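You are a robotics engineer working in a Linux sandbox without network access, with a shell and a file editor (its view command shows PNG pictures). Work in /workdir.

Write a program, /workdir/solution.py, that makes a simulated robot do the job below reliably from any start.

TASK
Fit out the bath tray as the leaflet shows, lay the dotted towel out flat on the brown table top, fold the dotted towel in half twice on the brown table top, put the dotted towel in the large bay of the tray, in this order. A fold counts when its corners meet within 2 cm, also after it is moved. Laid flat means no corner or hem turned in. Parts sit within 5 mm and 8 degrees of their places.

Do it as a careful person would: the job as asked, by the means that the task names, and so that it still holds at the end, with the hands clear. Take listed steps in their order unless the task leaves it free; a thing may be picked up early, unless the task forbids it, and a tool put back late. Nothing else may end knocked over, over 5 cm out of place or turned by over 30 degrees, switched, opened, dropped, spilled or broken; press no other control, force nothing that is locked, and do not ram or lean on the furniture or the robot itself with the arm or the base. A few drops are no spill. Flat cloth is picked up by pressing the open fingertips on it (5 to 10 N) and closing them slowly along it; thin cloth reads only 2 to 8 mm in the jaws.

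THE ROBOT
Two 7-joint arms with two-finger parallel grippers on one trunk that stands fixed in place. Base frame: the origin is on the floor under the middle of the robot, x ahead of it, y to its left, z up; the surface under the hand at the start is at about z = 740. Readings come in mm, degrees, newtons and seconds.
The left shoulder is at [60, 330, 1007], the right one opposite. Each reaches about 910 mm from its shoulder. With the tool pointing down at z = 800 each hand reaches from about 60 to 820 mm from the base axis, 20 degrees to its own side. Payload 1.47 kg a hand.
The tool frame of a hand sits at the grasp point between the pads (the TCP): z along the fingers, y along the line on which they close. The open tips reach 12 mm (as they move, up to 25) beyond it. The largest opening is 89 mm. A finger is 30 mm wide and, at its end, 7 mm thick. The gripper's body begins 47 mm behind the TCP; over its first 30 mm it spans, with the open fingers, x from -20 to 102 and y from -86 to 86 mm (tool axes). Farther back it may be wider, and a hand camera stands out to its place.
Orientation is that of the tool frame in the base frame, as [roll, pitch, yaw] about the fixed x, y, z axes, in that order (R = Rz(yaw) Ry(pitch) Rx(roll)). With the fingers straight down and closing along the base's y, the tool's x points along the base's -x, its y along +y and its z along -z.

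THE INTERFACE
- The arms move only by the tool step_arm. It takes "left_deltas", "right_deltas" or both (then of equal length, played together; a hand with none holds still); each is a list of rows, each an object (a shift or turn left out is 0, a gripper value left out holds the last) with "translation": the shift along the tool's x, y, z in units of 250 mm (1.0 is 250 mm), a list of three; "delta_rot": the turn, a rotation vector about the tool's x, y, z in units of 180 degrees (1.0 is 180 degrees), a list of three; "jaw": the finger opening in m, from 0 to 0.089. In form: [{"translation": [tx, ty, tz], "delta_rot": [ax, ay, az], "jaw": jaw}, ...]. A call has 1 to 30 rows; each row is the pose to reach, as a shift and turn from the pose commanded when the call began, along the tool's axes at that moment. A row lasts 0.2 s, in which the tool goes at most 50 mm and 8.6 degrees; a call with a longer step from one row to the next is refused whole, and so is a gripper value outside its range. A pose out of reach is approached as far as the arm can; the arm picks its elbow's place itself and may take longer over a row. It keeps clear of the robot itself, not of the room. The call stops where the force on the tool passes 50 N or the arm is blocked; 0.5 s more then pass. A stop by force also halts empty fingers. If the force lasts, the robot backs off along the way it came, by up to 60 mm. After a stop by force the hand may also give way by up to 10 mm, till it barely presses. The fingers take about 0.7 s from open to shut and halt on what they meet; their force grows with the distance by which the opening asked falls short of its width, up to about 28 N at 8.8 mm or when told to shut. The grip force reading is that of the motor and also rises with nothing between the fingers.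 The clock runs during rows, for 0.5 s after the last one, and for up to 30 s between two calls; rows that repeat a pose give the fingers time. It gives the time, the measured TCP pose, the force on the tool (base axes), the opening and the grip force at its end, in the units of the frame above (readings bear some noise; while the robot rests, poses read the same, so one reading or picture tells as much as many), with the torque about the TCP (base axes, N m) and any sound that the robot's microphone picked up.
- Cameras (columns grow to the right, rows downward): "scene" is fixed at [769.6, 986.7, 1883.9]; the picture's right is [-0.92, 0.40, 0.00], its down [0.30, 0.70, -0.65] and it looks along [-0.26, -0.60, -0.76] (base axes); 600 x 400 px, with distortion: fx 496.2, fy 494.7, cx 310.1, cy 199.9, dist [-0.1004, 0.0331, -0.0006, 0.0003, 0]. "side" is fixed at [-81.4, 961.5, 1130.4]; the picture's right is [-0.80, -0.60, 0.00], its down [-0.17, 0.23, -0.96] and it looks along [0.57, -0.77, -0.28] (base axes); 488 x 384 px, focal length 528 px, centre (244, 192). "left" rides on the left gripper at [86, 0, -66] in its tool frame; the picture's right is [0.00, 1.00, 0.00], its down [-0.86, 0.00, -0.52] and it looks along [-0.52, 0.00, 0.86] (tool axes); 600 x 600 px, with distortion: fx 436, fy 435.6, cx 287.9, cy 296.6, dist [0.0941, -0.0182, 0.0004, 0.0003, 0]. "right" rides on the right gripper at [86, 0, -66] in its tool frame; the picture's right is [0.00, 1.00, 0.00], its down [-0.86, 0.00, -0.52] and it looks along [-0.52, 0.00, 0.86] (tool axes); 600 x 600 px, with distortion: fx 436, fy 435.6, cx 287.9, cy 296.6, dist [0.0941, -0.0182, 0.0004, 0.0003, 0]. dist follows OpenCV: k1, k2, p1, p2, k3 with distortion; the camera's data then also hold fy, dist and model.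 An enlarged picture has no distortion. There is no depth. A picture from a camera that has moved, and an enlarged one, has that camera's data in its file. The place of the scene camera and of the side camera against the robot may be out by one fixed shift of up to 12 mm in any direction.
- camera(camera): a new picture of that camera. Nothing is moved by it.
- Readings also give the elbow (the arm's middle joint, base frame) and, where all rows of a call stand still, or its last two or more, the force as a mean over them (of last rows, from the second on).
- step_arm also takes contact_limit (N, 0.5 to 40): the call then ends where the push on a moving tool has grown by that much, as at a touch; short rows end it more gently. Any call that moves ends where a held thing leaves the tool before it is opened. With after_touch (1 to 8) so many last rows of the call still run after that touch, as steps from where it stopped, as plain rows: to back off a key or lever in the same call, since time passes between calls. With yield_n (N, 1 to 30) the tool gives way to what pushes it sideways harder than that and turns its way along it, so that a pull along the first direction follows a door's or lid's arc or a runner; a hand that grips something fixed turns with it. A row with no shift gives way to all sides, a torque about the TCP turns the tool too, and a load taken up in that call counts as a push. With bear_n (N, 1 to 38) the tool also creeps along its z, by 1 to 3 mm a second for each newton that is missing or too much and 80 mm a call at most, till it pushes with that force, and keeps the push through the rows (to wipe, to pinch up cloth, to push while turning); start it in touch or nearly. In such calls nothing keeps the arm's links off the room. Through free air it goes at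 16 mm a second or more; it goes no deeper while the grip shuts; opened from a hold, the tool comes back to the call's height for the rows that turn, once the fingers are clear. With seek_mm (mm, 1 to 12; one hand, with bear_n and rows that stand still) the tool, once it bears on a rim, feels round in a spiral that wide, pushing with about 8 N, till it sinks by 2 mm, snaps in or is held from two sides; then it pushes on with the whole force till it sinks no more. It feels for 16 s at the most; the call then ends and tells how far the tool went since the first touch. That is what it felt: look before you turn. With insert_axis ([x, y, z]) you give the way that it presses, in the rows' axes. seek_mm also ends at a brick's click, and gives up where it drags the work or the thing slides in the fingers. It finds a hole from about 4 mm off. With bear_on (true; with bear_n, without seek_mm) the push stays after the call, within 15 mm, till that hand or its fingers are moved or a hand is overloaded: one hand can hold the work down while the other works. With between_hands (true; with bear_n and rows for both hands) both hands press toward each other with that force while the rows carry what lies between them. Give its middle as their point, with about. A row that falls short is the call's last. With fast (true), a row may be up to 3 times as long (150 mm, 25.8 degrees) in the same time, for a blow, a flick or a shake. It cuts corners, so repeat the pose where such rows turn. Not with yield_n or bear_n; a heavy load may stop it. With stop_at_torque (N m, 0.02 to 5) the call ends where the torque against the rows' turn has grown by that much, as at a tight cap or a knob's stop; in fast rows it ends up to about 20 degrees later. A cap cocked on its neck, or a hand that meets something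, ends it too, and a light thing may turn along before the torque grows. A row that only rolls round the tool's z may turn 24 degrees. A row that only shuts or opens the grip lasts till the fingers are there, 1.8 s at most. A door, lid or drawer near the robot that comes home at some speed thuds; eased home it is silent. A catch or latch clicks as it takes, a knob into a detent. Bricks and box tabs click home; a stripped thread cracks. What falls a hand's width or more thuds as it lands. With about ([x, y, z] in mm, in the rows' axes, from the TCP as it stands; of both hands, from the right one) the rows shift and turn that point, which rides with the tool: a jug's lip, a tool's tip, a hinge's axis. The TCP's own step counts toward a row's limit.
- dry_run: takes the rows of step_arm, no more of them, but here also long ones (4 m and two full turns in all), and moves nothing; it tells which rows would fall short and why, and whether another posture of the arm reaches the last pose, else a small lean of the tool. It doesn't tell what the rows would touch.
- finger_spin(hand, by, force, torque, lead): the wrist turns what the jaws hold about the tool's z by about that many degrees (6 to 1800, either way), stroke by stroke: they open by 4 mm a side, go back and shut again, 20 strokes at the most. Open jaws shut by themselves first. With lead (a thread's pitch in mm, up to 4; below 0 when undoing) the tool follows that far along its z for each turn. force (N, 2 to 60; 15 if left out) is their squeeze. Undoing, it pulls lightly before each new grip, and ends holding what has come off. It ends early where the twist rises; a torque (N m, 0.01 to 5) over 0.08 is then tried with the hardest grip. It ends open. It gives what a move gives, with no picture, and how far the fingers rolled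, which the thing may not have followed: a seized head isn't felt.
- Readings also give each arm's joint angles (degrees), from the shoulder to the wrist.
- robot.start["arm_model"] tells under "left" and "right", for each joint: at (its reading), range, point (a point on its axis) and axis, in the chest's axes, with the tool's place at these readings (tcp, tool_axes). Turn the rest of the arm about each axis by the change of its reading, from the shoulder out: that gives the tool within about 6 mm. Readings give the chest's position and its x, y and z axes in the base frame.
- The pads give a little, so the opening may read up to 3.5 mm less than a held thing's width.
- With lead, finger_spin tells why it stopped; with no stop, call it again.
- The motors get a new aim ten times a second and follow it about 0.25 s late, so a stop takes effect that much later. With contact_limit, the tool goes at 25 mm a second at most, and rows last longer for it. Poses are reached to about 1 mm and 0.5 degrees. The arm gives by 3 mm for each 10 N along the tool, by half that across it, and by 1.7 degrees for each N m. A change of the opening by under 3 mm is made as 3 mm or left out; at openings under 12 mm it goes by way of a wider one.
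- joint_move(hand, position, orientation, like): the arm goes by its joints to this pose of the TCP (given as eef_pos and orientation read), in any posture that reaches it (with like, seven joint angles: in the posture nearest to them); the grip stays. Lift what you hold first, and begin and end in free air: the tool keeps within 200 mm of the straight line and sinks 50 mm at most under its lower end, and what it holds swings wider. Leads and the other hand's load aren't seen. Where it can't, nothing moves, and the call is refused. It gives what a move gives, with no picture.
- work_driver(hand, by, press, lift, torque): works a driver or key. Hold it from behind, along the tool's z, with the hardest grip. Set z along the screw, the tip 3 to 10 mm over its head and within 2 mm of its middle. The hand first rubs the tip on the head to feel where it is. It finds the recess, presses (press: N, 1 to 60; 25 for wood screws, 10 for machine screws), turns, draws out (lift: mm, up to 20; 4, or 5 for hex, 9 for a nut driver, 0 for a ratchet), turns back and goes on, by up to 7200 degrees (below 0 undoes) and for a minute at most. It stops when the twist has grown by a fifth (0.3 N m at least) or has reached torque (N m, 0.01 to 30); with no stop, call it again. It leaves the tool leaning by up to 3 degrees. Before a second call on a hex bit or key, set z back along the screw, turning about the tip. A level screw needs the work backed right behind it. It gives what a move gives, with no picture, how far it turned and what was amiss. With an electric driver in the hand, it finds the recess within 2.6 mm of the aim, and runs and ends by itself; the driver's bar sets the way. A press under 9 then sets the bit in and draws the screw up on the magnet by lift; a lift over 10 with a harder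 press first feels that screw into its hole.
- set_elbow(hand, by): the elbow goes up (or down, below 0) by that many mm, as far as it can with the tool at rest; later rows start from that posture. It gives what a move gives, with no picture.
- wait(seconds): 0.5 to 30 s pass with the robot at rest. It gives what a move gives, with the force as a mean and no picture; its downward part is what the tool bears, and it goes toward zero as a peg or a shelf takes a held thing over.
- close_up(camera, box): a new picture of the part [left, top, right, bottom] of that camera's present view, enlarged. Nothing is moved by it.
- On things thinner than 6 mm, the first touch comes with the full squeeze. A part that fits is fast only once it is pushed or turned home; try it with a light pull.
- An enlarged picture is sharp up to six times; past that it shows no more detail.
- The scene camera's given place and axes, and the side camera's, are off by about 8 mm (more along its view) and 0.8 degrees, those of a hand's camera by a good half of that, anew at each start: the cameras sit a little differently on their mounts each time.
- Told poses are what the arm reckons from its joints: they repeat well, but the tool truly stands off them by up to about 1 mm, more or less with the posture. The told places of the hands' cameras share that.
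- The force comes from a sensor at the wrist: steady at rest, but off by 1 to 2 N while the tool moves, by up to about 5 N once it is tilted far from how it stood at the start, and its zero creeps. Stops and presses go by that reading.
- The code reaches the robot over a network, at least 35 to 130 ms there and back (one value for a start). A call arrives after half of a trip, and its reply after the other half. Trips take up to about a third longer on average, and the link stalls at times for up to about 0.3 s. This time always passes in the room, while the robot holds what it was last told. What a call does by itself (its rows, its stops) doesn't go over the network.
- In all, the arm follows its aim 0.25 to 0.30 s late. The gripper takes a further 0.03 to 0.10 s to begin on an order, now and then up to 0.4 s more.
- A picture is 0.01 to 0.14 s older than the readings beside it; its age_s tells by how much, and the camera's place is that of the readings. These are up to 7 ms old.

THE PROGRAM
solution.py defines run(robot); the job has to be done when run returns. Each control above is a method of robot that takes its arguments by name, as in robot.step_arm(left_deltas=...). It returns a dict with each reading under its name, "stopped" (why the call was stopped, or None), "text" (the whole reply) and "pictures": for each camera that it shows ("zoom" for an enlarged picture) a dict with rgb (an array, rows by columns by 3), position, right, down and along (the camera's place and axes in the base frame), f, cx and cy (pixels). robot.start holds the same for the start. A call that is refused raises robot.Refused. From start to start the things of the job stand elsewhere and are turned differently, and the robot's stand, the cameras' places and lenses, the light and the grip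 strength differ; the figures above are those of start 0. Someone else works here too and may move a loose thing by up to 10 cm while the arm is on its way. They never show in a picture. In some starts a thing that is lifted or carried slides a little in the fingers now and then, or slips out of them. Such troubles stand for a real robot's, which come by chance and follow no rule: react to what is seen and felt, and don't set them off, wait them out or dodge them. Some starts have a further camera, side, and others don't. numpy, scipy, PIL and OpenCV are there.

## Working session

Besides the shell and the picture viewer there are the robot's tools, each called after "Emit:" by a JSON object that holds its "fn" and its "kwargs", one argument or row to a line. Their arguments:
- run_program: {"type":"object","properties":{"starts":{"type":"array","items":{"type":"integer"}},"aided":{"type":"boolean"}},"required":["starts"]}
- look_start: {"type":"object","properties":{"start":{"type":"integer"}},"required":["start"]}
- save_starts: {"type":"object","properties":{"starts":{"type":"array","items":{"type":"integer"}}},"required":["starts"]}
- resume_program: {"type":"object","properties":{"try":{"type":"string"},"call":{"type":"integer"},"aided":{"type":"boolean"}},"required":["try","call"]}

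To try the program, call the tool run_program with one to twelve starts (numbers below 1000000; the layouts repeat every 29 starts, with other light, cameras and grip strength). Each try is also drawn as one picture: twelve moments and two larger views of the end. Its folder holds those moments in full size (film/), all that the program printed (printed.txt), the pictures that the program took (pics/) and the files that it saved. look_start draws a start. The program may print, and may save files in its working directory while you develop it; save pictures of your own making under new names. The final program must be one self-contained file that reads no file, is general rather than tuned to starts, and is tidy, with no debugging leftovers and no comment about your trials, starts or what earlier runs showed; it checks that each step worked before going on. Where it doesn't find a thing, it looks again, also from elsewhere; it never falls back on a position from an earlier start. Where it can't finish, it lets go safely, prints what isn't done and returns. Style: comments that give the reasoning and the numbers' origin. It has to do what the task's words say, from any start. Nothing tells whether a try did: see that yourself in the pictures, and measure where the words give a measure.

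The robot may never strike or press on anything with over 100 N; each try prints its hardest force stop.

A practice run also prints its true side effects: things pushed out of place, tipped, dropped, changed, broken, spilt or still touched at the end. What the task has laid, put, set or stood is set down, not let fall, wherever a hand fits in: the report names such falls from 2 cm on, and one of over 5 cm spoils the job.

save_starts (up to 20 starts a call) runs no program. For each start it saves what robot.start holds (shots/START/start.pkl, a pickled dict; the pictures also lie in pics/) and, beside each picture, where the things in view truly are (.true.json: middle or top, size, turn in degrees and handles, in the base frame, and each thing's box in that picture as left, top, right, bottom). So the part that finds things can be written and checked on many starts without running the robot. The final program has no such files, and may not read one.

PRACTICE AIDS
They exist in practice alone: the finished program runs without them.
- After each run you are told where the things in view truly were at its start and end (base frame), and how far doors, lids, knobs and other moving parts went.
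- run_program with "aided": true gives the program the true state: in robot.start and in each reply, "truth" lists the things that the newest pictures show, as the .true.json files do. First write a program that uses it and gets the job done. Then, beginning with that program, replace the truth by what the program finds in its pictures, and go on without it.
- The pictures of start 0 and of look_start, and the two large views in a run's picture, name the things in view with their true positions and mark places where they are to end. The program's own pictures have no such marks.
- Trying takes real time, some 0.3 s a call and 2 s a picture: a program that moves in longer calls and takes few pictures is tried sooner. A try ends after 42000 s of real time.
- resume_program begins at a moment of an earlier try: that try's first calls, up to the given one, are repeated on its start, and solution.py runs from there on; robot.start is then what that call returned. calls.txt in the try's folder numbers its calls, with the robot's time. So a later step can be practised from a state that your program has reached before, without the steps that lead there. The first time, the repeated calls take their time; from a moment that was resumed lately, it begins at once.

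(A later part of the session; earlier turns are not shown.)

```bash
cd /workdir; cat src/g_cloth.py; cat exp/g1.py; cat tools/mkb4.py; cat exp/r.py | head -40
```

```text
# ---------------------------------------------------------------------------------------------
# Reading the towel
#
# Its dots stand in 30 rows parallel to the short hems, 13.7 apart both ways, every other row set
# off by half. Places on the cloth are (along the long hem, along the short hem) from a corner.
# A fold cuts through dots and a hem never does, which tells a corner from a mere point.
# ---------------------------------------------------------------------------------------------

LONG, SHORT = 410.0, 320.0
HALF_PITCH = 6.83
GLARE = 1.5             # by how much the white cloth's outline seems to lie outside its hem


class CornerPattern:
    """The dots round a corner; the row along its short hem is a full one or an offset one."""

    def __init__(self, offset):
        steps = grid(range(-3, 10, 2), range(10))
        steps = steps[((steps[:, 0] // 2 + steps[:, 1] + offset) % 2 == 1) & (steps.sum(1) < 11)]
        dots = HALF_PITCH * steps[np.argsort(steps.max(1) + steps.sum(1) / 2)]
        self.dots = dots[dots.min(1) > 0]
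        self.left_out = dots[(dots[:, 0] > 0) & (dots[:, 1] == 0)][:2]  # the hem would cut them
        self.beyond = dots[(dots[:, 0] < 0) & (dots[:, 1] > 0)][:5]

    def carry(self, found, places):
        """Where places on the cloth lie, going by the nearest of the dots found so far."""
        known = np.c_[self.dots[:found.shape[1]], np.ones(found.shape[1])]
        shares = []
        for place in places:
            weights = np.exp(-norm(known[:, :2] - place) / 9)
            shares.append([*place, 1] @ np.linalg.pinv(known * weights[:, None]) * weights)
        return np.array(shares) @ found

    def hems(self, found):
        """What a millimetre along either hem comes to on the table."""
        known = self.dots[:found.shape[1]]
        return np.linalg.pinv(known - known.mean(0)) @ found


class Tip:
    """A place to take the towel by. A true corner has `hems`: its long and its short one's way."""

    def __init__(self, place, inward, hems=None, score=1.0, free=1.0):
        self.place, self.inward, self.hems = place, unit(inward), hems
        self.score = score      # how surely it is a corner
        self.free = free        # the share of bare table round it
        self.missing = 0.0      # by how much the cloth falls short of it
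        self.is_sideways = abs(self.inward[1]) > 0.9

    def bite(self, depth):
        return self.place + depth * self.inward

    def moved(self, shift):
        return Tip(self.place + shift, self.inward)


class Cloth:
    """The towel as one view shows it."""

    def __init__(self, view, centre, radius, z=TABLE + 3, covers=()):
        self.plan = plan = Plan(view, centre[:2] - radius, centre[:2] + radius, z, 0.6, covers)
        dots = dots_of(plan).astype(np.uint8)
        self.dots = plan.low + cv2.connectedComponentsWithStats(dots)[3][1:] * plan.step
        near = plan.seen & (cv2.distanceTransform(1 - dots, cv2.DIST_L2, 3) * plan.step < 13)
        red, blue = np.moveaxis(plan.tones[..., :2] + plan.tones[..., 2:], -1, 0)
        brightest = cv2.dilate(blur(blue, 1), disc(6 / plan.step))
        # The tray's floor can be as bright as the cloth, but is as warm in colour as the table;
        # white comes out about 0.4 cooler, and the dots more still.
        cool = near * blur(blue - red, 1)
        self.white = (cool > 0.18) & (blue > np.maximum(brightest - 0.5, 0.3))
        self.mask = self.white | (cool > 0.45)
        solid = cv2.morphologyEx(self.mask.astype(np.uint8), cv2.MORPH_CLOSE, disc(3))
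        contours, _ = cv2.findContours(cv2.morphologyEx(solid, cv2.MORPH_OPEN, disc(3)),
                                       cv2.RETR_EXTERNAL, cv2.CHAIN_APPROX_NONE)
        contour = max(contours, key=cv2.contourArea, default=np.zeros((1, 1, 2), np.int32))
        self.area = cv2.contourArea(contour) * plan.step ** 2
        self.outline = plan.low + contour[:, 0] * plan.step
        inner_sight = cv2.erode(plan.seen.astype(np.uint8), disc(5), borderValue=0)
        self.cut = self.share(inner_sight, self.outline[None])[0] < 0.5

    def share(self, mask, points):
        return sample(mask.astype(np.float32), (points - self.plan.low) / self.plan.step)

    def match(self, pattern):
        """Try every three neighbouring dots as the first three of a corner.

        The pattern has to go on from them inward, and to end at both hems with a white margin.
        """
        tree = cKDTree(self.dots)
        near = tree.query(self.dots, 7)[1]
        found = np.vstack([self.dots[near[:, [0, *pair]]]
                           for pair in itertools.permutations(range(1, 7), 2)])
        fit, weights = 0, 1 / pattern.dots[3:].sum(1)
        for place, weight in zip(pattern.dots[3:], weights / weights.sum()):
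            guess = pattern.carry(found, [place])
            miss, index = tree.query(guess)
            found = np.hstack([found, np.where(miss[..., None] < 4.5, self.dots[index], guess)])
            fit = fit + weight * np.clip(1.4 - miss[:, 0] / 4, 0, 1)

        def beside_hems(mask, inset, line):
            return np.minimum(*[self.share(mask, pattern.carry(found, places)).mean(1)
                                for places in (grid([inset], line), grid(line, [inset]))])

        margin = beside_hems(self.white, 2.0, np.arange(3, 46, 2))
        free = beside_hems(self.plan.seen & ~self.mask, -5, np.arange(0, 30, 2))
        left_out = self.share(self.white, pattern.carry(found, pattern.left_out + [0, 2])).mean(1)
        goes_on = (tree.query(pattern.carry(found, pattern.beyond))[0] < 3).mean(1)
        hems = pattern.hems(found[:, :7])
        most, least = np.linalg.svd(hems, compute_uv=False).T
        regular = np.clip(2 * least - 0.6, 0, 1) * np.clip(4.6 - 3 * most, 0, 1)
        scores = fit * regular * margin * (0.5 + 0.5 * left_out) * np.minimum(1.2 - goes_on, 1)
        places = pattern.carry(found, [(0, 0)])[:, 0]
        return [Tip(places[k], hems[k].sum(0), unit(hems[k]), scores[k], free[k])
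                for k in np.flatnonzero(scores > 0.62)]

    def corners(self):
        """The true corners that lie open, on the table or on other cloth; the surest first."""
        corners = []
        if len(self.dots) > 12:
            matches = self.match(CornerPattern(0)) + self.match(CornerPattern(1))
            for corner in sorted(matches, key=lambda corner: -corner.score - corner.free):
                if all(norm(corner.place - other.place) > 20 for other in corners):
                    corners.append(corner)
        return corners

    def tips(self):
        """Corners that can be taken alone, then the outline's other sharp points."""
        tips = [corner for corner in self.corners() if corner.free > 0.8]
        arms = unit([np.roll(self.outline, way * 42, 0) - self.outline for way in (1, -1)])
        inward = unit(arms.sum(0))
        convex = self.share(self.mask, (self.outline + 8 * inward)[None])[0] > 0.5
        whole = ~(self.cut | np.roll(self.cut, 20) | np.roll(self.cut, -20))
        sharpness = np.where(convex & whole, (arms[0] * arms[1]).sum(1), -1)
        for k in np.argsort(-sharpness)[:np.sum(sharpness > -0.75)]:
            if all(norm(self.outline[k] - other.place) > 30 for other in tips):
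                tips.append(Tip(self.outline[k], inward[k], score=0.2 + 0.2 * sharpness[k]))
        return tips

    def box(self):
        """The least rectangle round it: its near right, near left, far right, far left corner."""
        points = cv2.boxPoints(cv2.minAreaRect(self.outline.astype(np.float32))).astype(float)
        return points[(points @ grid((-1, 1), (-1, 1)).T).argmax(0)]

    def frame(self):
        """The same four as the hems give them, whatever has become of the corners themselves.

        Each is where the two sides' lines cross, fitted over 90 mm beside what is missing.
        """
        box, frame = self.box(), []
        for k, corner in enumerate(box):
            axes = unit(box[[k ^ 1, k ^ 2]] - corner)
            local, fits = (self.outline - corner) @ axes.T, []
            start = np.clip(1.5 * norm(local).min() + 8, 30, 90)
            for along, across in (local.T, local.T[::-1]):
                side = (abs(along - start - 45) < 45) & (across < 0.5 * along + 10)
                enough = side.sum() > 30
                fits.append(np.polyfit(along[side], across[side], 1) if enough else (0, 30))
            (slope_a, offset_a), (slope_b, offset_b) = fits
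            crossing = np.linalg.solve([[-slope_a, 1], [1, -slope_b]], [offset_a, offset_b])
            frame.append(Tip(corner + (crossing + GLARE) @ axes, axes.sum(0)))
            frame[k].missing = norm(self.outline - frame[k].place).min()
        return frame

    def stray(self, corner):
        """How far the outline's corner is from where it was; nothing if it is out of sight.

        Its very tip may stand up and so seem displaced, so the hems next to it have the last word.
        """
        axes = toward(angle_of(corner.inward) + np.array([-45, 45]))
        local = (self.outline[~self.cut] - corner.place) @ axes.T
        local = local[norm(local) < 100]
        point = min(local, key=sum, default=np.full(2, 99))
        if norm(point) > 58:
            return np.zeros(2)
        beside = local - point
        sides = (abs(beside[:, ::-1] - 26) < 14) & (abs(beside) < 10)
        return (point + [np.median(across[side]) if side.sum() > 12 else 0
                         for across, side in zip(beside.T, sides.T)]) @ axes

    def onto_side(self, tip, nearest):
        """The tip, moved along y onto the side hem if that shows for 60 mm from x = nearest on."""
        points = self.outline[~self.cut]
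        beside = (abs(points - [nearest + 30, tip.place[1]]) < (30, 40)).all(1)
        ahead, aside = (points[beside] - tip.place).T
        if len(ahead) < 40 or np.ptp(ahead) < 25:
            return tip
        slope = np.clip(np.polyfit(ahead, aside, 1)[0], -0.15, 0.15)
        return tip.moved([0, np.median(aside - slope * ahead) + GLARE * np.sign(tip.inward[1])])

    def is_at(self, place):
        points = place + grid((-8, 0, 8), (-8, 0, 8))
        return self.share(self.mask | ~self.plan.seen, points[None]).mean() > 0.3

    def top_corner(self, corner):
        """Where the top layer's own corner lies by this one of the frame; unseen, well inside."""
        places = [each.place for each in self.corners()] + [corner.bite(25)]
        return min(places, key=lambda place: norm(place - corner.place))


def sides(frame):
    """The lengths of a frame's right, left, near and far side."""
    places = np.array([corner.place for corner in frame])
    return norm(places[[0, 1, 0, 2]] - places[[2, 3, 1, 3]])


def misfit(frame, depth, width):
    """By how much its worst side is off that depth (along x) and width."""
    return abs(sides(frame) - np.repeat((depth, width), 2)).max()


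# ---- hooks for plan G
def _corners(): return np.array(true('dotted towel')['own_corners']).astype(int)
def _who(): return [f.name for f in _tb.extract_stack()]
def _peek(self, tag, hand=None):
    self.cell.look(hand or 'right'); print('PEEK', tag, _corners(), {h: fingertips(self.cell.pose(h)).round().astype(int) for h in self.holds})
    if PICS: pk(self.cell, f'{_D["n"]}{tag}')
_carry = Folder.carry
def carry(self, ways, step=30):
    long = len(list(ways.values())[0]) > 3 and {'fold', 'fold_again', 'stow'} & set(_who())
    if long: _peek(self, 'held')
    if long and PICS > 1 and 'stow' not in _who():
        for k in range(len(ways['right'])):
            _carry(self, {h: w[k:k + 1] for h, w in ways.items()}, step); _peek(self, 'way')
        return
    _carry(self, ways, step)
    if step == 20: _peek(self, 'laid')
Folder.carry = carry
_withdraw = Folder.withdraw
def withdraw(self, outwards):
    _withdraw(self, outwards); _peek(self, 'let')
Folder.withdraw = withdraw
_stray = Cloth.stray
def stray(self, corner):
    s = _stray(self, corner); print('  stray', s, 'mate', corner.place + s, _corners()); return s
Cloth.stray = stray
_side = Cloth.onto_side
def onto_side(self, tip, nearest):
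    s = _side(self, tip, nearest); print('  side', s.place, s.place - tip.place, _corners()); return s
Cloth.onto_side = onto_side
_overview = Folder.overview
def overview(self, height=520, *a):
    cloth = _overview(self, height, *a)
    if height < 500: print('  tops', [c for c in cloth.corners() if c.score > 0.7])
    return cloth
Folder.overview = overview
Folder.probe = lambda self, tag: _peek(self, tag)
PICS = 0
import re,textwrap
s=open('/workdir/src/i_fold.py').read()
body=textwrap.dedent(s[s.index('    def fold_again(self):'):s.index('    def unfold(self):')])
b=body.replace('def fold_again(self)','def fold_again_b(self)')
a="""    ways = self.first_clear([{'right': [*rights[:-2], shifted(rights[-3], [8, 0, 0])],
                              'left': [*lefts[:-2], lefts[-1]]}])
"""
assert a in b
b=b.replace(a,"""    ways = self.first_clear([{'right': [*rights[:-2], rights[-3]], 'left': [*lefts[:-2], lefts[-3]]}])
    rights[-1] = shifted(rights[-1], [0, 0, 8])
""")
open('/workdir/exp/b4.py','w').write('''
LIMIT, PICS = 3300, 0
_inspect = Folder.inspect
def inspect(self):
    r = _inspect(self)
    if true('dotted towel'):
        c = np.array(true('dotted towel')['own_corners'], float); print('DONE' if r is None else 'NOTDONE', 'hems', self.by_hems, 'gap', norm(c[:, None] - c).max(), 'xy', norm((c[:, None] - c)[..., :2]).max())
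    return r
Folder.inspect = inspect
_gap = Folder.gap
def gap(self, cloth, corner, excess):
    r = _gap(self, cloth, corner, excess); print('  askew', r, cloth.top_corner(corner) - corner.place, corner.missing, excess); return r
Folder.gap = gap
_mr = Folder.may_refold
def may_refold(self):
    print('REFOLD', _who()[-2]); return _mr(self)
Folder.may_refold = may_refold
'''+b+'''
_fa = Folder.fold_again
def fold_again(self): return (fold_again_b if START % 2 else _fa)(self)
Folder.fold_again = fold_again
''')


# ---- resume experiment helpers
def resumed(robot, run):
    cell = Cell(robot); load_state(cell, f'/workdir/runs/{run}_start{START}/state.pkl'); f = Folder(cell); f.folds = 0
    f.centre = np.array(true('dotted towel')['centre'][:2], float); return cell, f
def peek(cell, tag):
    for cam in ('scene', 'left', 'right'):
        cell.call('camera', camera=cam)
        if true('dotted towel'): break
    print('PEEK', tag, _tw())
def tcorners(): return np.array(true('dotted towel')['own_corners'], float)
def stroke(cell, hand, place, inward, gap, start=60, end=-15, step=12):
    ps = [Pinch(hand, Tip(place, inward), fc, 36) for fc in (1, -1)]
    p = min(ps, key=lambda p: abs(p.pose[3] - cell.pose(hand)[3]) + 1000 * (1 - p.inward @ p.tip.inward)); h = p.pose[3]
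    P = lambda d, z: tip_pose(hand, at_height(p.tip.bite(d), TABLE + z), h)
    cell.travel(hand, P(13, 120), 0); cell.look(hand)
    cell.move({hand: [P(start, 20), P(start, gap)]}); cell.move({hand: [P(end, gap)]}, step=step); cell.move({hand: [P(end, 30), P(13, 120)]}); cell.look(hand)
def _hung(self):
    for h in self.holds: self.cell.look(h)
    self.cell.call('camera', camera='side' if 'side' in _pickle.load(open(f'/workdir/shots/{START}/start.pkl', 'rb'))['pictures'] else 'scene'); print('PEEK hung', _tw())
def closeups(f, places, z=5):
    for p in places: f.cell.look_at('left', at_height(p, TABLE + z), 200, 180, 15)
def calibrate_left(cell):
    keep = dict(cell.things); cell.look('left'); cell.look_from('left', *LOOKOUTS['left'][0]); shapes = [k for k in (DISH, SOAP, GREEN, ORANGE) if true(k)]
    for k in shapes: cell.things[k] = Thing(k, true(k)['centre'], turn(UP * (true(k)['yaw'] + 90)))
    cell.calibrate('left', cell.circle_over('left', cell.things[DISH].centre, 290), shapes); cell.things = keep; print('PEEK mount', str(cell.cameras['left'].mount.round(3).tolist())); save_state(cell)
def pk(cell, tag):
    for cam in ('side', 'scene'):
        try: pic = cell.call('camera', camera=cam)['pictures'][cam]
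        except Trouble: continue
        t = true('dotted towel')
        if t:
            d = np.array(t['centre']) - pic['position']; u, v = (pic['f'] * (d @ pic[k]) / (d @ pic['along']) + pic[c] for k, c in (('right', 'cx'), ('down', 'cy'))); r = pic['f'] * ZOOM / norm(d); H, W = pic['rgb'].shape[:2]
            try: z = cell.call('close_up', camera=cam, box=[int(max(u - r, 0)), int(max(v - r, 0)), int(min(u + r, W)), int(min(v + r, H))])['pictures']['zoom']['rgb']
            except Trouble: continue
            cv2.imwrite(f'z_{tag}_{cam}.png', z[..., ::-1]); return
ZOOM = 220
def old_trail(hand, end, way, drop, heading, base=TABLE, thick=8, extra=60):
    marks = [(drop + extra + 25, drop + 30), (drop * .8 + extra * .6, .8 * drop), (0.42 * drop + extra * .3, 0.38 * drop), (25, thick + 14), (0, thick)]
```

```bash
cd /workdir; cat tools/stag.py; python3 tools/stag.py 'runs/057_*' | cut -c1-200; python3 tools/stag.py 'runs/055_*' | cut -c1-200
```

```text
#!/usr/bin/env python3
"""stag.py glob...  corner stack in packet coordinates (u: spine->hem, v: crease->hem), bottom first"""
import sys,re,glob,numpy as np
np.set_printoptions(linewidth=200)
for g in sys.argv[1:]:
  for d in sorted(glob.glob('/workdir/runs/'+g)):
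    step=None; order=None; out=[]; lines=open(d+'/log.txt').read().split('\n'); w=''
    for i,l in enumerate(lines):
        m=re.match(r'\[(\d+) .*?\] > (stow|inspect|fold_again|fold|unfold|spread|smooth)\b',l)
        if m: step=m[2]
        if step=='stow' and '> take ' in l+' ' and l.rstrip().endswith('take'):
            w=re.search(r' w([\d.]+)',lines[i-1]); w=w[1] if w else ''
        if '] TOP ' in l and step in('stow','inspect'):
            m=re.search(r'area \S+ (\[\[.*?\]\]) open.*frame (\[\[.*?\]\]) sides',l)
            if not m: continue
            c=np.array(eval(m[1]),float); fr=np.array(eval(m[2]),float)
            if np.linalg.norm(c[:,None]-c,axis=-1).max()>70: out.append(f'   {step} mess w{w}'); order=None; continue
            k=np.linalg.norm(fr-c[:,:2].mean(0),axis=1).argmin(); e=[fr[k]-fr[k^1],fr[k]-fr[k^2]]; e.sort(key=lambda v:-np.linalg.norm(v)); e=np.array([v/np.linalg.norm(v) for v in e])
            if order is None:
                order=np.argsort(c[:,2],kind='stable')
            cc=c[order]; rel=np.c_[(cc[:,:2]-cc[0,:2])@e.T,cc[:,2]-cc[:,2].min()]
            out.append(f"   {l.split(' ')[0][1:]:>4} {step:7s} "+' '.join(f'c{o}({a:3.0f},{b:3.0f},^{z:2.0f})' for o,(a,b,z) in zip(order,rel))+f' gap {np.linalg.norm(c[:,None]-c,axis=-1).max():.0f}'+(f' w{w}' if step=='inspect' else ''))
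            if step=='inspect': order=None
    if out: print(d.split('/')[-1]); print('\n'.join(out))
```

```bash
cd /workdir; cat tools/dev.py | cut -c1-220
```

```text
# ---- development logging (never part of the final file)
import os as _os, sys as _sys, time as _time, pickle as _pickle, traceback as _tb
START = int(_os.getcwd().split('start')[-1].split('_')[0]) if 'start' in _os.getcwd() else 0
_log = open('log.txt', 'w', buffering=1); _D = dict(n=0, truth=None, t0=_time.time(), t=0, views=0, cell=None)
np.set_printoptions(precision=1, suppress=True, linewidth=250)
_NAMES = {'bottle stand': STAND, 'blue soap dish': DISH, 'yuzu soap': SOAP, 'small body wash bottle': GREEN, 'small conditioner bottle': PLAIN, 'small shampoo bottle': ORANGE, 'cypress bath tray': TRAY}
def _s(a):
    if isinstance(a, Thing): return f'<{a.shape.name} {_s(a.centre)} y{a.yaw:.1f} t{np.degrees(np.arccos(np.clip(a.axes[2,2],-1,1))):.1f} s{a.score:.2f}>'
    if isinstance(a, (Solid, Bottle)): return a.name
    if isinstance(a, Tip): return f'<{"pt" if a.hems is None else "C" + "-+"[int(np.linalg.det(a.hems) > 0)]} {a.place[0]:.0f},{a.place[1]:.0f} a{angle_of(a.inward):.0f} s{a.score:.2f} f{a.free:.1f}>'
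    if isinstance(a, Pinch): return f'{a.hand}:[{_s(a.tip)},{a.facing:.0f}] {a.opening:.0f}'
    if isinstance(a, Scoop): return f'{a.hand}:S[{_s(a.tip)},{a.facing:.0f}] l{a.lean} b{a.bite:.0f}'
    if isinstance(a, View): return f'view{a.number}'
    if isinstance(a, np.ndarray): return f'array{a.shape}' if a.size > 24 else _s(a.tolist())
    if isinstance(a, (list, tuple)): return '[' + ','.join(_s(x) for x in a) + ']'
    if isinstance(a, dict): return '{' + ','.join(f'{_s(k)}:{_s(v)}' for k, v in a.items()) + '}'
    if isinstance(a, (float, np.floating)): return f'{a:.1f}'
    return str(a)[:300] if not isinstance(a, str) else a
def print(*a): _log.write(f'[{_D["n"]} {_D["t"]:.0f}s {_time.time()-_D["t0"]:.0f}r] ' + ' '.join(_s(x) for x in a) + '\n')
def true(name):
    for t in _D['truth'] or ():
        if t['name'] == name or _NAMES.get(t['name']) is name: return t
def _tr(shape):
    t = true(shape)
    return f"true{_s(t['centre'])} y{t['yaw']+90} t{t['tilt']}" if t else ''
def _wrap(owner, name, after=None, quiet=False):
    f = getattr(owner, name)
    def g(self, *a, **k):
        if not quiet: print('>', name, *a, *([k] if k else []))
        r = f(self, *a, **k)
        if after: after(self, r, *a, **k)
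        return r
    setattr(owner, name, g)
def _called(self, r, control, **k):
    _D['n'] += 1; _D['t'] = r.get('time_s', _D['t']); _D['cell'] = self
    if r.get('truth'): _D['truth'] = r['truth']
    if _time.time() - _D['t0'] > globals().get('LIMIT', 900): raise RuntimeError('dev time limit')
    if control != 'camera':
        hs = [h for h in SIDE if h + '_deltas' in k or k.get('hand') == h]
        print('  .', control[:5], *[f"{h[0]}{len(k.get(h+'_deltas',[]))} {_s(self.pose(h))} F{_s(self.force(h))} w{self.opening(h)} g{self.readings[h+'_finger_force']:.0f} q{[round(v) for v in self.readings[h+'_joint ang
        for h in getattr(self, 'loads', ()):
            t = true(self.loads[h].shape)
            if t: print('  . load off', (np.array(t['centre']) - self.load_at(h, self.pose(h)).centre) @ self.axes(h), 'tilt', t['tilt'])
    if r.get('stopped'): print('  . stopped:', r['stopped'][:90])
    if 'seek_mm' in k: print('  seek:', r['text'][-260:].replace(chr(10), ' '))
def _looked(self, v, hand):
    v.number = _D['views']; _D['views'] += 1
    _os.makedirs('views', exist_ok=True)
    pic = dict(v.picture); pic['rgb'] = cv2.imencode('.png', pic['rgb'])[1]
    _pickle.dump(dict(pic=pic, hand=hand, pos=self.place(hand), rot=self.axes(hand), w=self.opening(hand), mount=v.camera.mount, tones=v.camera.table_tones, truth=_D['truth'], n=_D['n'],
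                      things={k.name: (t.centre, t.axes) for k, t in self.things.items()}, loads={h: (t.shape.name, t.centre, t.axes) for h, t in self.loads.items()}), open(f'views/{v.number}.pkl', 'wb'))
    print('  look', hand, v)
def save_state(cell):
    _pickle.dump(dict(cams={h: (c.mount, c.table_tones) for h, c in cell.cameras.items()}, things={k.name: (t.centre, t.axes) for k, t in cell.things.items()}, leaflet=cell.leaflet, heap=cell.heap, edge=cell.table_edge),
def load_state(cell, f):
    s = _pickle.load(open(f, 'rb')); by = {k.name: k for k in _NAMES.values()}
    for h, (m, t) in s['cams'].items(): cell.cameras[h].mount, cell.cameras[h].table_tones = m, t
    cell.things = {by[n]: Thing(by[n], *v) for n, v in s['things'].items()}; cell.leaflet, cell.heap, cell.table_edge = s['leaflet'], s['heap'], s['edge']
_wrap(Arms, 'call', _called, True); _wrap(Cell, 'look', _looked, True)
_wrap(Cell, 'recheck', lambda s, r, v, k: print('  recheck', r, s.things[k], _tr(k)), True)
_wrap(Cell, 'matches', lambda s, r, v, k, rests: print('  matches', k, r[:4], _tr(k)), True)
_wrap(Cell, 'examine', lambda s, r, k, p: print('  examined', k, s.things.get(k), _tr(k)))
_wrap(Cell, 'survey', lambda s, r: (save_state(s), print('surveyed', {h: c.mount for h, c in s.cameras.items()}, 'edge', s.table_edge, 'leaflet', s.leaflet[[0, 29], :2], *[f'\n      {_s(t)} {_tr(k)}' for k, t in s.things
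for _n in ('pick', 'set_down', 'insert', 'plan_tipping', 'recover'): _wrap(Fitter, _n)
_wrap(Fitter, 'lower', lambda s, r, *a: print('  lowered to', r), True)
_wrap(Fitter, 'fit_out', lambda s, r: (save_state(s.cell), print('FITTED')), True)
_wrap(Fitter, 'is_seated', lambda s, r, step: print('SEATED' if r else 'NOT SEATED', s.seat(*step), _tr(step[0])), True)
_confirm = confirm
def confirm(view, guess, radius, covers=(), freedom=RESTING, least=0.6):
    t = _confirm(view, guess, radius, covers, freedom, least)
    if freedom is not RESTING or least in (0.1, 0.4): print('  confirm', view, t, 'shift', t.centre - guess.centre, _tr(t.shape))
    return t
def _tw():
    t = true('dotted towel'); return f"{_s(np.array(t['own_corners']).astype(int))} open {t['lies_open']} top {t.get('top_z')} " + str({k: v for k, v in t.items() if k not in ('name', 'centre', 'corners', 'own_corners', 
_wrap(Folder, 'overview', lambda s, r, *a: print('TOP', r.plan.view, f'area {r.area / LONG / SHORT:.3f}', _tw(), 'frame', np.array([t.place for t in r.frame()]).round().astype(int), 'sides', sides(r.frame()).round().asty
_wrap(Folder, 'close_on', lambda s, r, p: print('PINCHED', {p.hand: s.cell.opening(p.hand)}))
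_wrap(Folder, 'stretch', lambda s, r: print('STRETCHED', r, {h: s.cell.opening(h) for h in s.holds}), True)
_wrap(Folder, 'find_room', lambda s, r: (save_state(s.cell), print('ROOM', r, r - [s.cell.table_edge + SHORT, s.cell.things[TRAY].centre[1] + 143])), True)
for _n in ('pick_up', 'shake_out', 'take', 'take_by_faces', 'withdraw', 'let_go', 'recover', 'spread', 'smooth', 'iron', 'slide', 'draw_out', 'lay_open', 'fold', 'fold_again', 'unfold', 'stow', 'swivel', 'inspect'): _wra
#HOOKS
_run = run
def run(robot):
    _D['truth'] = robot.start.get('truth'); _D['t0'] = _time.time()
    try: _run(robot)
    except Exception: print(_tb.format_exc()); _sys.stdout.write('EXC\n')
    print('END')
```

```bash
cd /workdir; python3 tools/stag.py '057_*' '055_*' '048_*' | cut -c1-200
```

```text
057_start353
    327 stow    c0(  0,  0,^ 0) c1(  1,  3,^ 2) c2(  5, -5,^ 2) c3( -6,  3,^ 8) gap 15
    338 stow    c0(  0,  0,^ 0) c1(  2,  3,^ 2) c2(  7, -2,^ 3) c3( -6,  5,^ 7) gap 15
    358 inspect c0(  0,  0,^ 0) c1(  8, -6,^ 0) c2( 12, -8,^ 1) c3(  1, -7,^11) gap 15 w5.2
057_start357
    405 stow    c2(  0,  0,^ 0) c3( -4, -2,^ 4) c1(  3, -5,^19) c0( 14, -6,^20) gap 25
   stow mess w
057_start369
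    310 stow    c2(  0,  0,^ 0) c3(  2,  4,^ 0) c0(  1, 11,^ 8) c1( -7,  7,^17) gap 20
    321 stow    c2(  0,  0,^ 0) c3(  1,  4,^ 0) c0(  1, 11,^ 8) c1( -7,  6,^18) gap 20
    341 inspect c2(  0,  0,^ 0) c3(  9, -6,^ 0) c0( 10, -1,^ 6) c1(  2, -7,^17) gap 18 w5.2
057_start370
    341 stow    c0(  0,  0,^ 0) c1( -3,  7,^ 2) c2(  3,  1,^ 2) c3( -9,  8,^ 6) gap 14
    351 stow    c0(  0,  0,^ 0) c1( -3,  7,^ 1) c2(  3,  1,^ 2) c3( -9,  7,^ 6) gap 14
    371 inspect c0(  0,  0,^ 0) c1(  7, -6,^ 1) c2( 12, -9,^ 2) c3(  1, -9,^12) gap 16 w5.6
057_start375
    327 stow    c2(  0,  0,^ 0) c3( -5, -2,^ 2) c1( -6,  2,^11) c0(  5, -6,^13) gap 15
    337 stow    c2(  0,  0,^ 0) c3( -5, -2,^ 2) c1( -6,  2,^11) c0(  5, -6,^14) gap 16
    357 inspect c2(  0,  0,^ 0) c3(  1,-14,^ 0) c1( -1,-10,^14) c0(  7, -9,^14) gap 18 w4.8
057_start377
    337 stow    c2(  0,  0,^ 0) c3(  2,  4,^ 0) c0(  8,  4,^ 4) c1(  1,  4,^15) gap 16
    347 stow    c2(  0,  0,^ 0) c3(  2,  4,^ 0) c0(  8,  4,^ 4) c1(  1,  4,^14) gap 15
    367 inspect c2(  0,  0,^ 0) c3(  9, -5,^ 0) c0( 16, -9,^ 9) c1(  6, -8,^14) gap 20 w4.1
057_start384
    372 stow    c2(  0,  0,^ 0) c3(  3, -4,^ 0) c0(  8,  3,^ 7) c1( -4,  6,^ 7) gap 14
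    382 stow    c2(  0,  0,^ 0) c3(  3, -3,^ 0) c0(  7,  4,^ 4) c1( -5,  7,^ 5) gap 14
    402 inspect c2(  0,  0,^ 0) c3(  7, -8,^ 0) c0(  8, -2,^ 5) c1(  1, -1,^ 6) gap 11 w4.6
057_start391
    349 stow    c2(  0,  0,^ 0) c3( -5, -2,^ 4) c0( -1, -3,^14) c1(-11, 10,^18) gap 24
    358 stow    c2(  0,  0,^ 0) c3( -5, -3,^ 2) c0(  1, -4,^10) c1(-11,  8,^14) gap 20
    378 inspect c2(  0,  0,^ 0) c3(  2,-11,^ 0) c0(  4, -2,^12) c1( -6, -0,^14) gap 20 w4.8
055_start322
   stow mess w
   stow mess w
   stow mess w
    395 inspect c0(  0,  0,^ 0) c1( 10, -9,^ 5) c2( 12, -5,^14) c3(-28, -9,^19) gap 41 w3.3
055_start323
    349 stow    c2(  0,  0,^ 0) c0( 15,-17,^ 3) c3( -2, -0,^ 5) c1(  8,-16,^19) gap 27
    358 stow    c2(  0,  0,^ 0) c0( 16,-14,^ 4) c3( -3,  1,^ 5) c1(  7,-13,^17) gap 25
    377 inspect c2(  0,  0,^ 0) c0( 14,  0,^ 4) c3( -1, -0,^ 3) c1(  5, -4,^20) gap 21 w4.9
055_start324
    324 stow    c0(  0,  0,^ 0) c1(  4,  3,^ 1) c2(  3,  7,^ 2) c3( -8, 13,^10) gap 19
    333 stow    c0(  0,  0,^ 0) c1(  3,  4,^ 1) c2(  2,  7,^ 2) c3( -7, 13,^11) gap 19
    352 inspect c0(  0,  0,^ 0) c1( 10, -6,^ 0) c2( 10, -3,^ 1) c3(  3, -4,^11) gap 13 w5.3
055_start325
   stow mess w
   stow mess w
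   stow mess w
   inspect mess w3.6
055_start326
   stow mess w
   stow mess w
    358 inspect c0(  0,  0,^ 0) c1(  9, -3,^ 0) c2( 13,  1,^ 1) c3(  2, -9,^ 6) gap 16 w7.5
055_start327
    389 stow    c3(  0,  0,^ 0) c2(  2, -0,^ 2) c0(  5,-13,^10) c1(  5, -6,^10) gap 17
    399 stow    c3(  0,  0,^ 0) c2(  2, -1,^ 2) c0(  4,-13,^10) c1(  5, -5,^10) gap 17
    418 inspect c3(  0,  0,^ 0) c2(  1,  3,^ 1) c0( -1, -1,^10) c1(  3,  0,^10) gap 10 w4.4
055_start330
    367 stow    c2(  0,  0,^ 0) c3(  4,  2,^ 1) c0( 18,  9,^ 7) c1(-49,  1,^11) gap 67
    376 stow    c2(  0,  0,^ 0) c3(  4,  1,^ 0) c0( 17,  9,^ 6) c1(-48, -1,^12) gap 65
   inspect mess w7.9
    642 stow    c1(  0,  0,^ 0) c3( -3,  8,^ 1) c0( -1,  3,^ 2) c2( -6, 15,^ 3) gap 17
    651 stow    c1(  0,  0,^ 0) c3( -4,  7,^ 0) c0( -1,  3,^ 2) c2( -6, 14,^ 2) gap 16
    672 stow    c1(  0,  0,^ 0) c3( -4,  7,^ 0) c0( -1,  2,^ 1) c2( -8, 14,^ 2) gap 16
    691 inspect c1(  0,  0,^ 0) c3(  1,  3,^ 2) c0(  3, -1,^ 2) c2( -0,  8,^ 7) gap 11 w4.3
055_start334
    335 stow    c0(  0,  0,^ 0) c2( -4,-11,^ 0) c1(  0,  3,^ 1) c3( -1,-28,^ 1) gap 31
    345 stow    c0(  0,  0,^ 0) c2( -5,-11,^ 0) c1( -1,  3,^ 1) c3( -2,-28,^ 0) gap 31
    364 inspect c0(  0,  0,^ 2) c2( -9,  8,^ 0) c1( -1,  2,^ 4) c3(  0,-18,^ 0) gap 28 w3.9
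055_start335
    402 stow    c1(  0,  0,^ 0) c3(  8,  2,^ 1) c0(  4, -2,^ 2) c2( 27,-10,^ 7) gap 33
    413 stow    c1(  0,  0,^ 0) c3(  8,  3,^ 1) c0(  4, -2,^ 2) c2( 26, -9,^ 6) gap 31
   inspect mess w3.2
    640 stow    c2(  0,  0,^ 0) c0(-18, 17,^ 1) c1(-14, 18,^ 3) c3(-13,  7,^10) gap 27
    652 stow    c2(  0,  0,^ 0) c0(-17, 12,^ 1) c1(-13, 15,^ 4) c3(-11,  4,^ 9) gap 23
    673 inspect c2(  0,  0,^ 0) c0(-18,  7,^ 1) c1(-13, 12,^ 3) c3(-12,  6,^12) gap 20 w5.2
048_start296
    384 stow    c0(  0,  0,^ 0) c1(  2,  1,^ 2) c2(  7,-10,^ 4) c3( -5, -2,^ 9) gap 15
    393 stow    c0(  0,  0,^ 0) c1(  2,  1,^ 2) c2(  7, -7,^ 3) c3( -4, -2,^ 7) gap 13
    412 inspect c0(  0,  0,^ 0) c1(  8, -6,^ 1) c2( 10,-12,^ 2) c3(  2,-14,^13) gap 19 w7.2
048_start297
    403 stow    c0(  0,  0,^ 0) c1(  0,  4,^ 4) c2(  6, -4,^ 9) c3(-11, -0,^ 9) gap 17
    413 stow    c0(  0,  0,^ 0) c1( -2,  4,^ 2) c2(  6, -5,^ 7) c3(-11, -1,^ 8) gap 17
    432 inspect c0(  0,  0,^ 0) c1(  8, -9,^ 2) c2( 12, -9,^ 8) c3( -2,-13,^12) gap 18 w4.7
048_start298
    369 stow    c3(  0,  0,^ 0) c2(  1, -0,^ 2) c1(  6, -2,^ 4) c0( -1,-10,^ 8) gap 13
    378 stow    c3(  0,  0,^ 0) c2(  1,  0,^ 1) c1(  7, -2,^ 3) c0( -0,-10,^ 7) gap 12
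    397 inspect c3(  0,  0,^ 0) c2(  5, -4,^ 3) c1( 10, -4,^ 4) c0(  5, -9,^ 8) gap 13 w4.8
048_start302
    318 stow    c0(  0,  0,^ 0) c1( -3,  4,^ 1) c2(  3, -3,^10) c3( -5, -5,^19) gap 20
    327 stow    c0(  0,  0,^ 0) c1( -3,  3,^ 1) c2(  3, -3,^11) c3( -5, -7,^20) gap 22
    346 inspect c0(  0,  0,^ 0) c1(  5, -7,^ 0) c2(  9,-10,^ 7) c3(  2,-18,^19) gap 26 w5.1
048_start304
    370 stow    c2(  0,  0,^ 0) c3(  3, -1,^ 1) c0(  7,  3,^ 7) c1( -5,  5,^13) gap 16
    379 stow    c2(  0,  0,^ 0) c3(  3, -1,^ 1) c0(  8,  3,^ 7) c1( -4,  6,^13) gap 16
   inspect mess w10.2
048_start310
    856 stow    c3(  0,  0,^ 0) c2( -0,  5,^ 5) c1(-12,  9,^ 7) c0(-15, 10,^15) gap 23
048_start316
    343 stow    c0(  0,  0,^ 0) c2( 15,  3,^ 0) c1(  2,  4,^ 1) c3( 25, -1,^ 1) gap 25
    353 stow    c0(  0,  0,^ 0) c2( 14,  4,^ 0) c1(  2,  4,^ 1) c3( 25, -1,^ 1) gap 25
   inspect mess w10.4
    731 stow    c0(  0,  0,^ 0) c1(  0,  1,^ 7) c2( 11, -8,^ 7) c3( -2,-14,^20) gap 24
    740 stow    c0(  0,  0,^ 0) c1(  0,  1,^ 7) c2( 11, -8,^ 6) c3( -3,-14,^20) gap 24
048_start320
    340 stow    c0(  0,  0,^ 0) c1(  1,  5,^ 1) c2(  3, -4,^ 7) c3(-14,  9,^16) gap 23
    349 stow    c0(  0,  0,^ 0) c1(  2,  5,^ 1) c2(  4, -3,^ 5) c3(-12,  7,^15) gap 21
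   inspect mess w9.6
```

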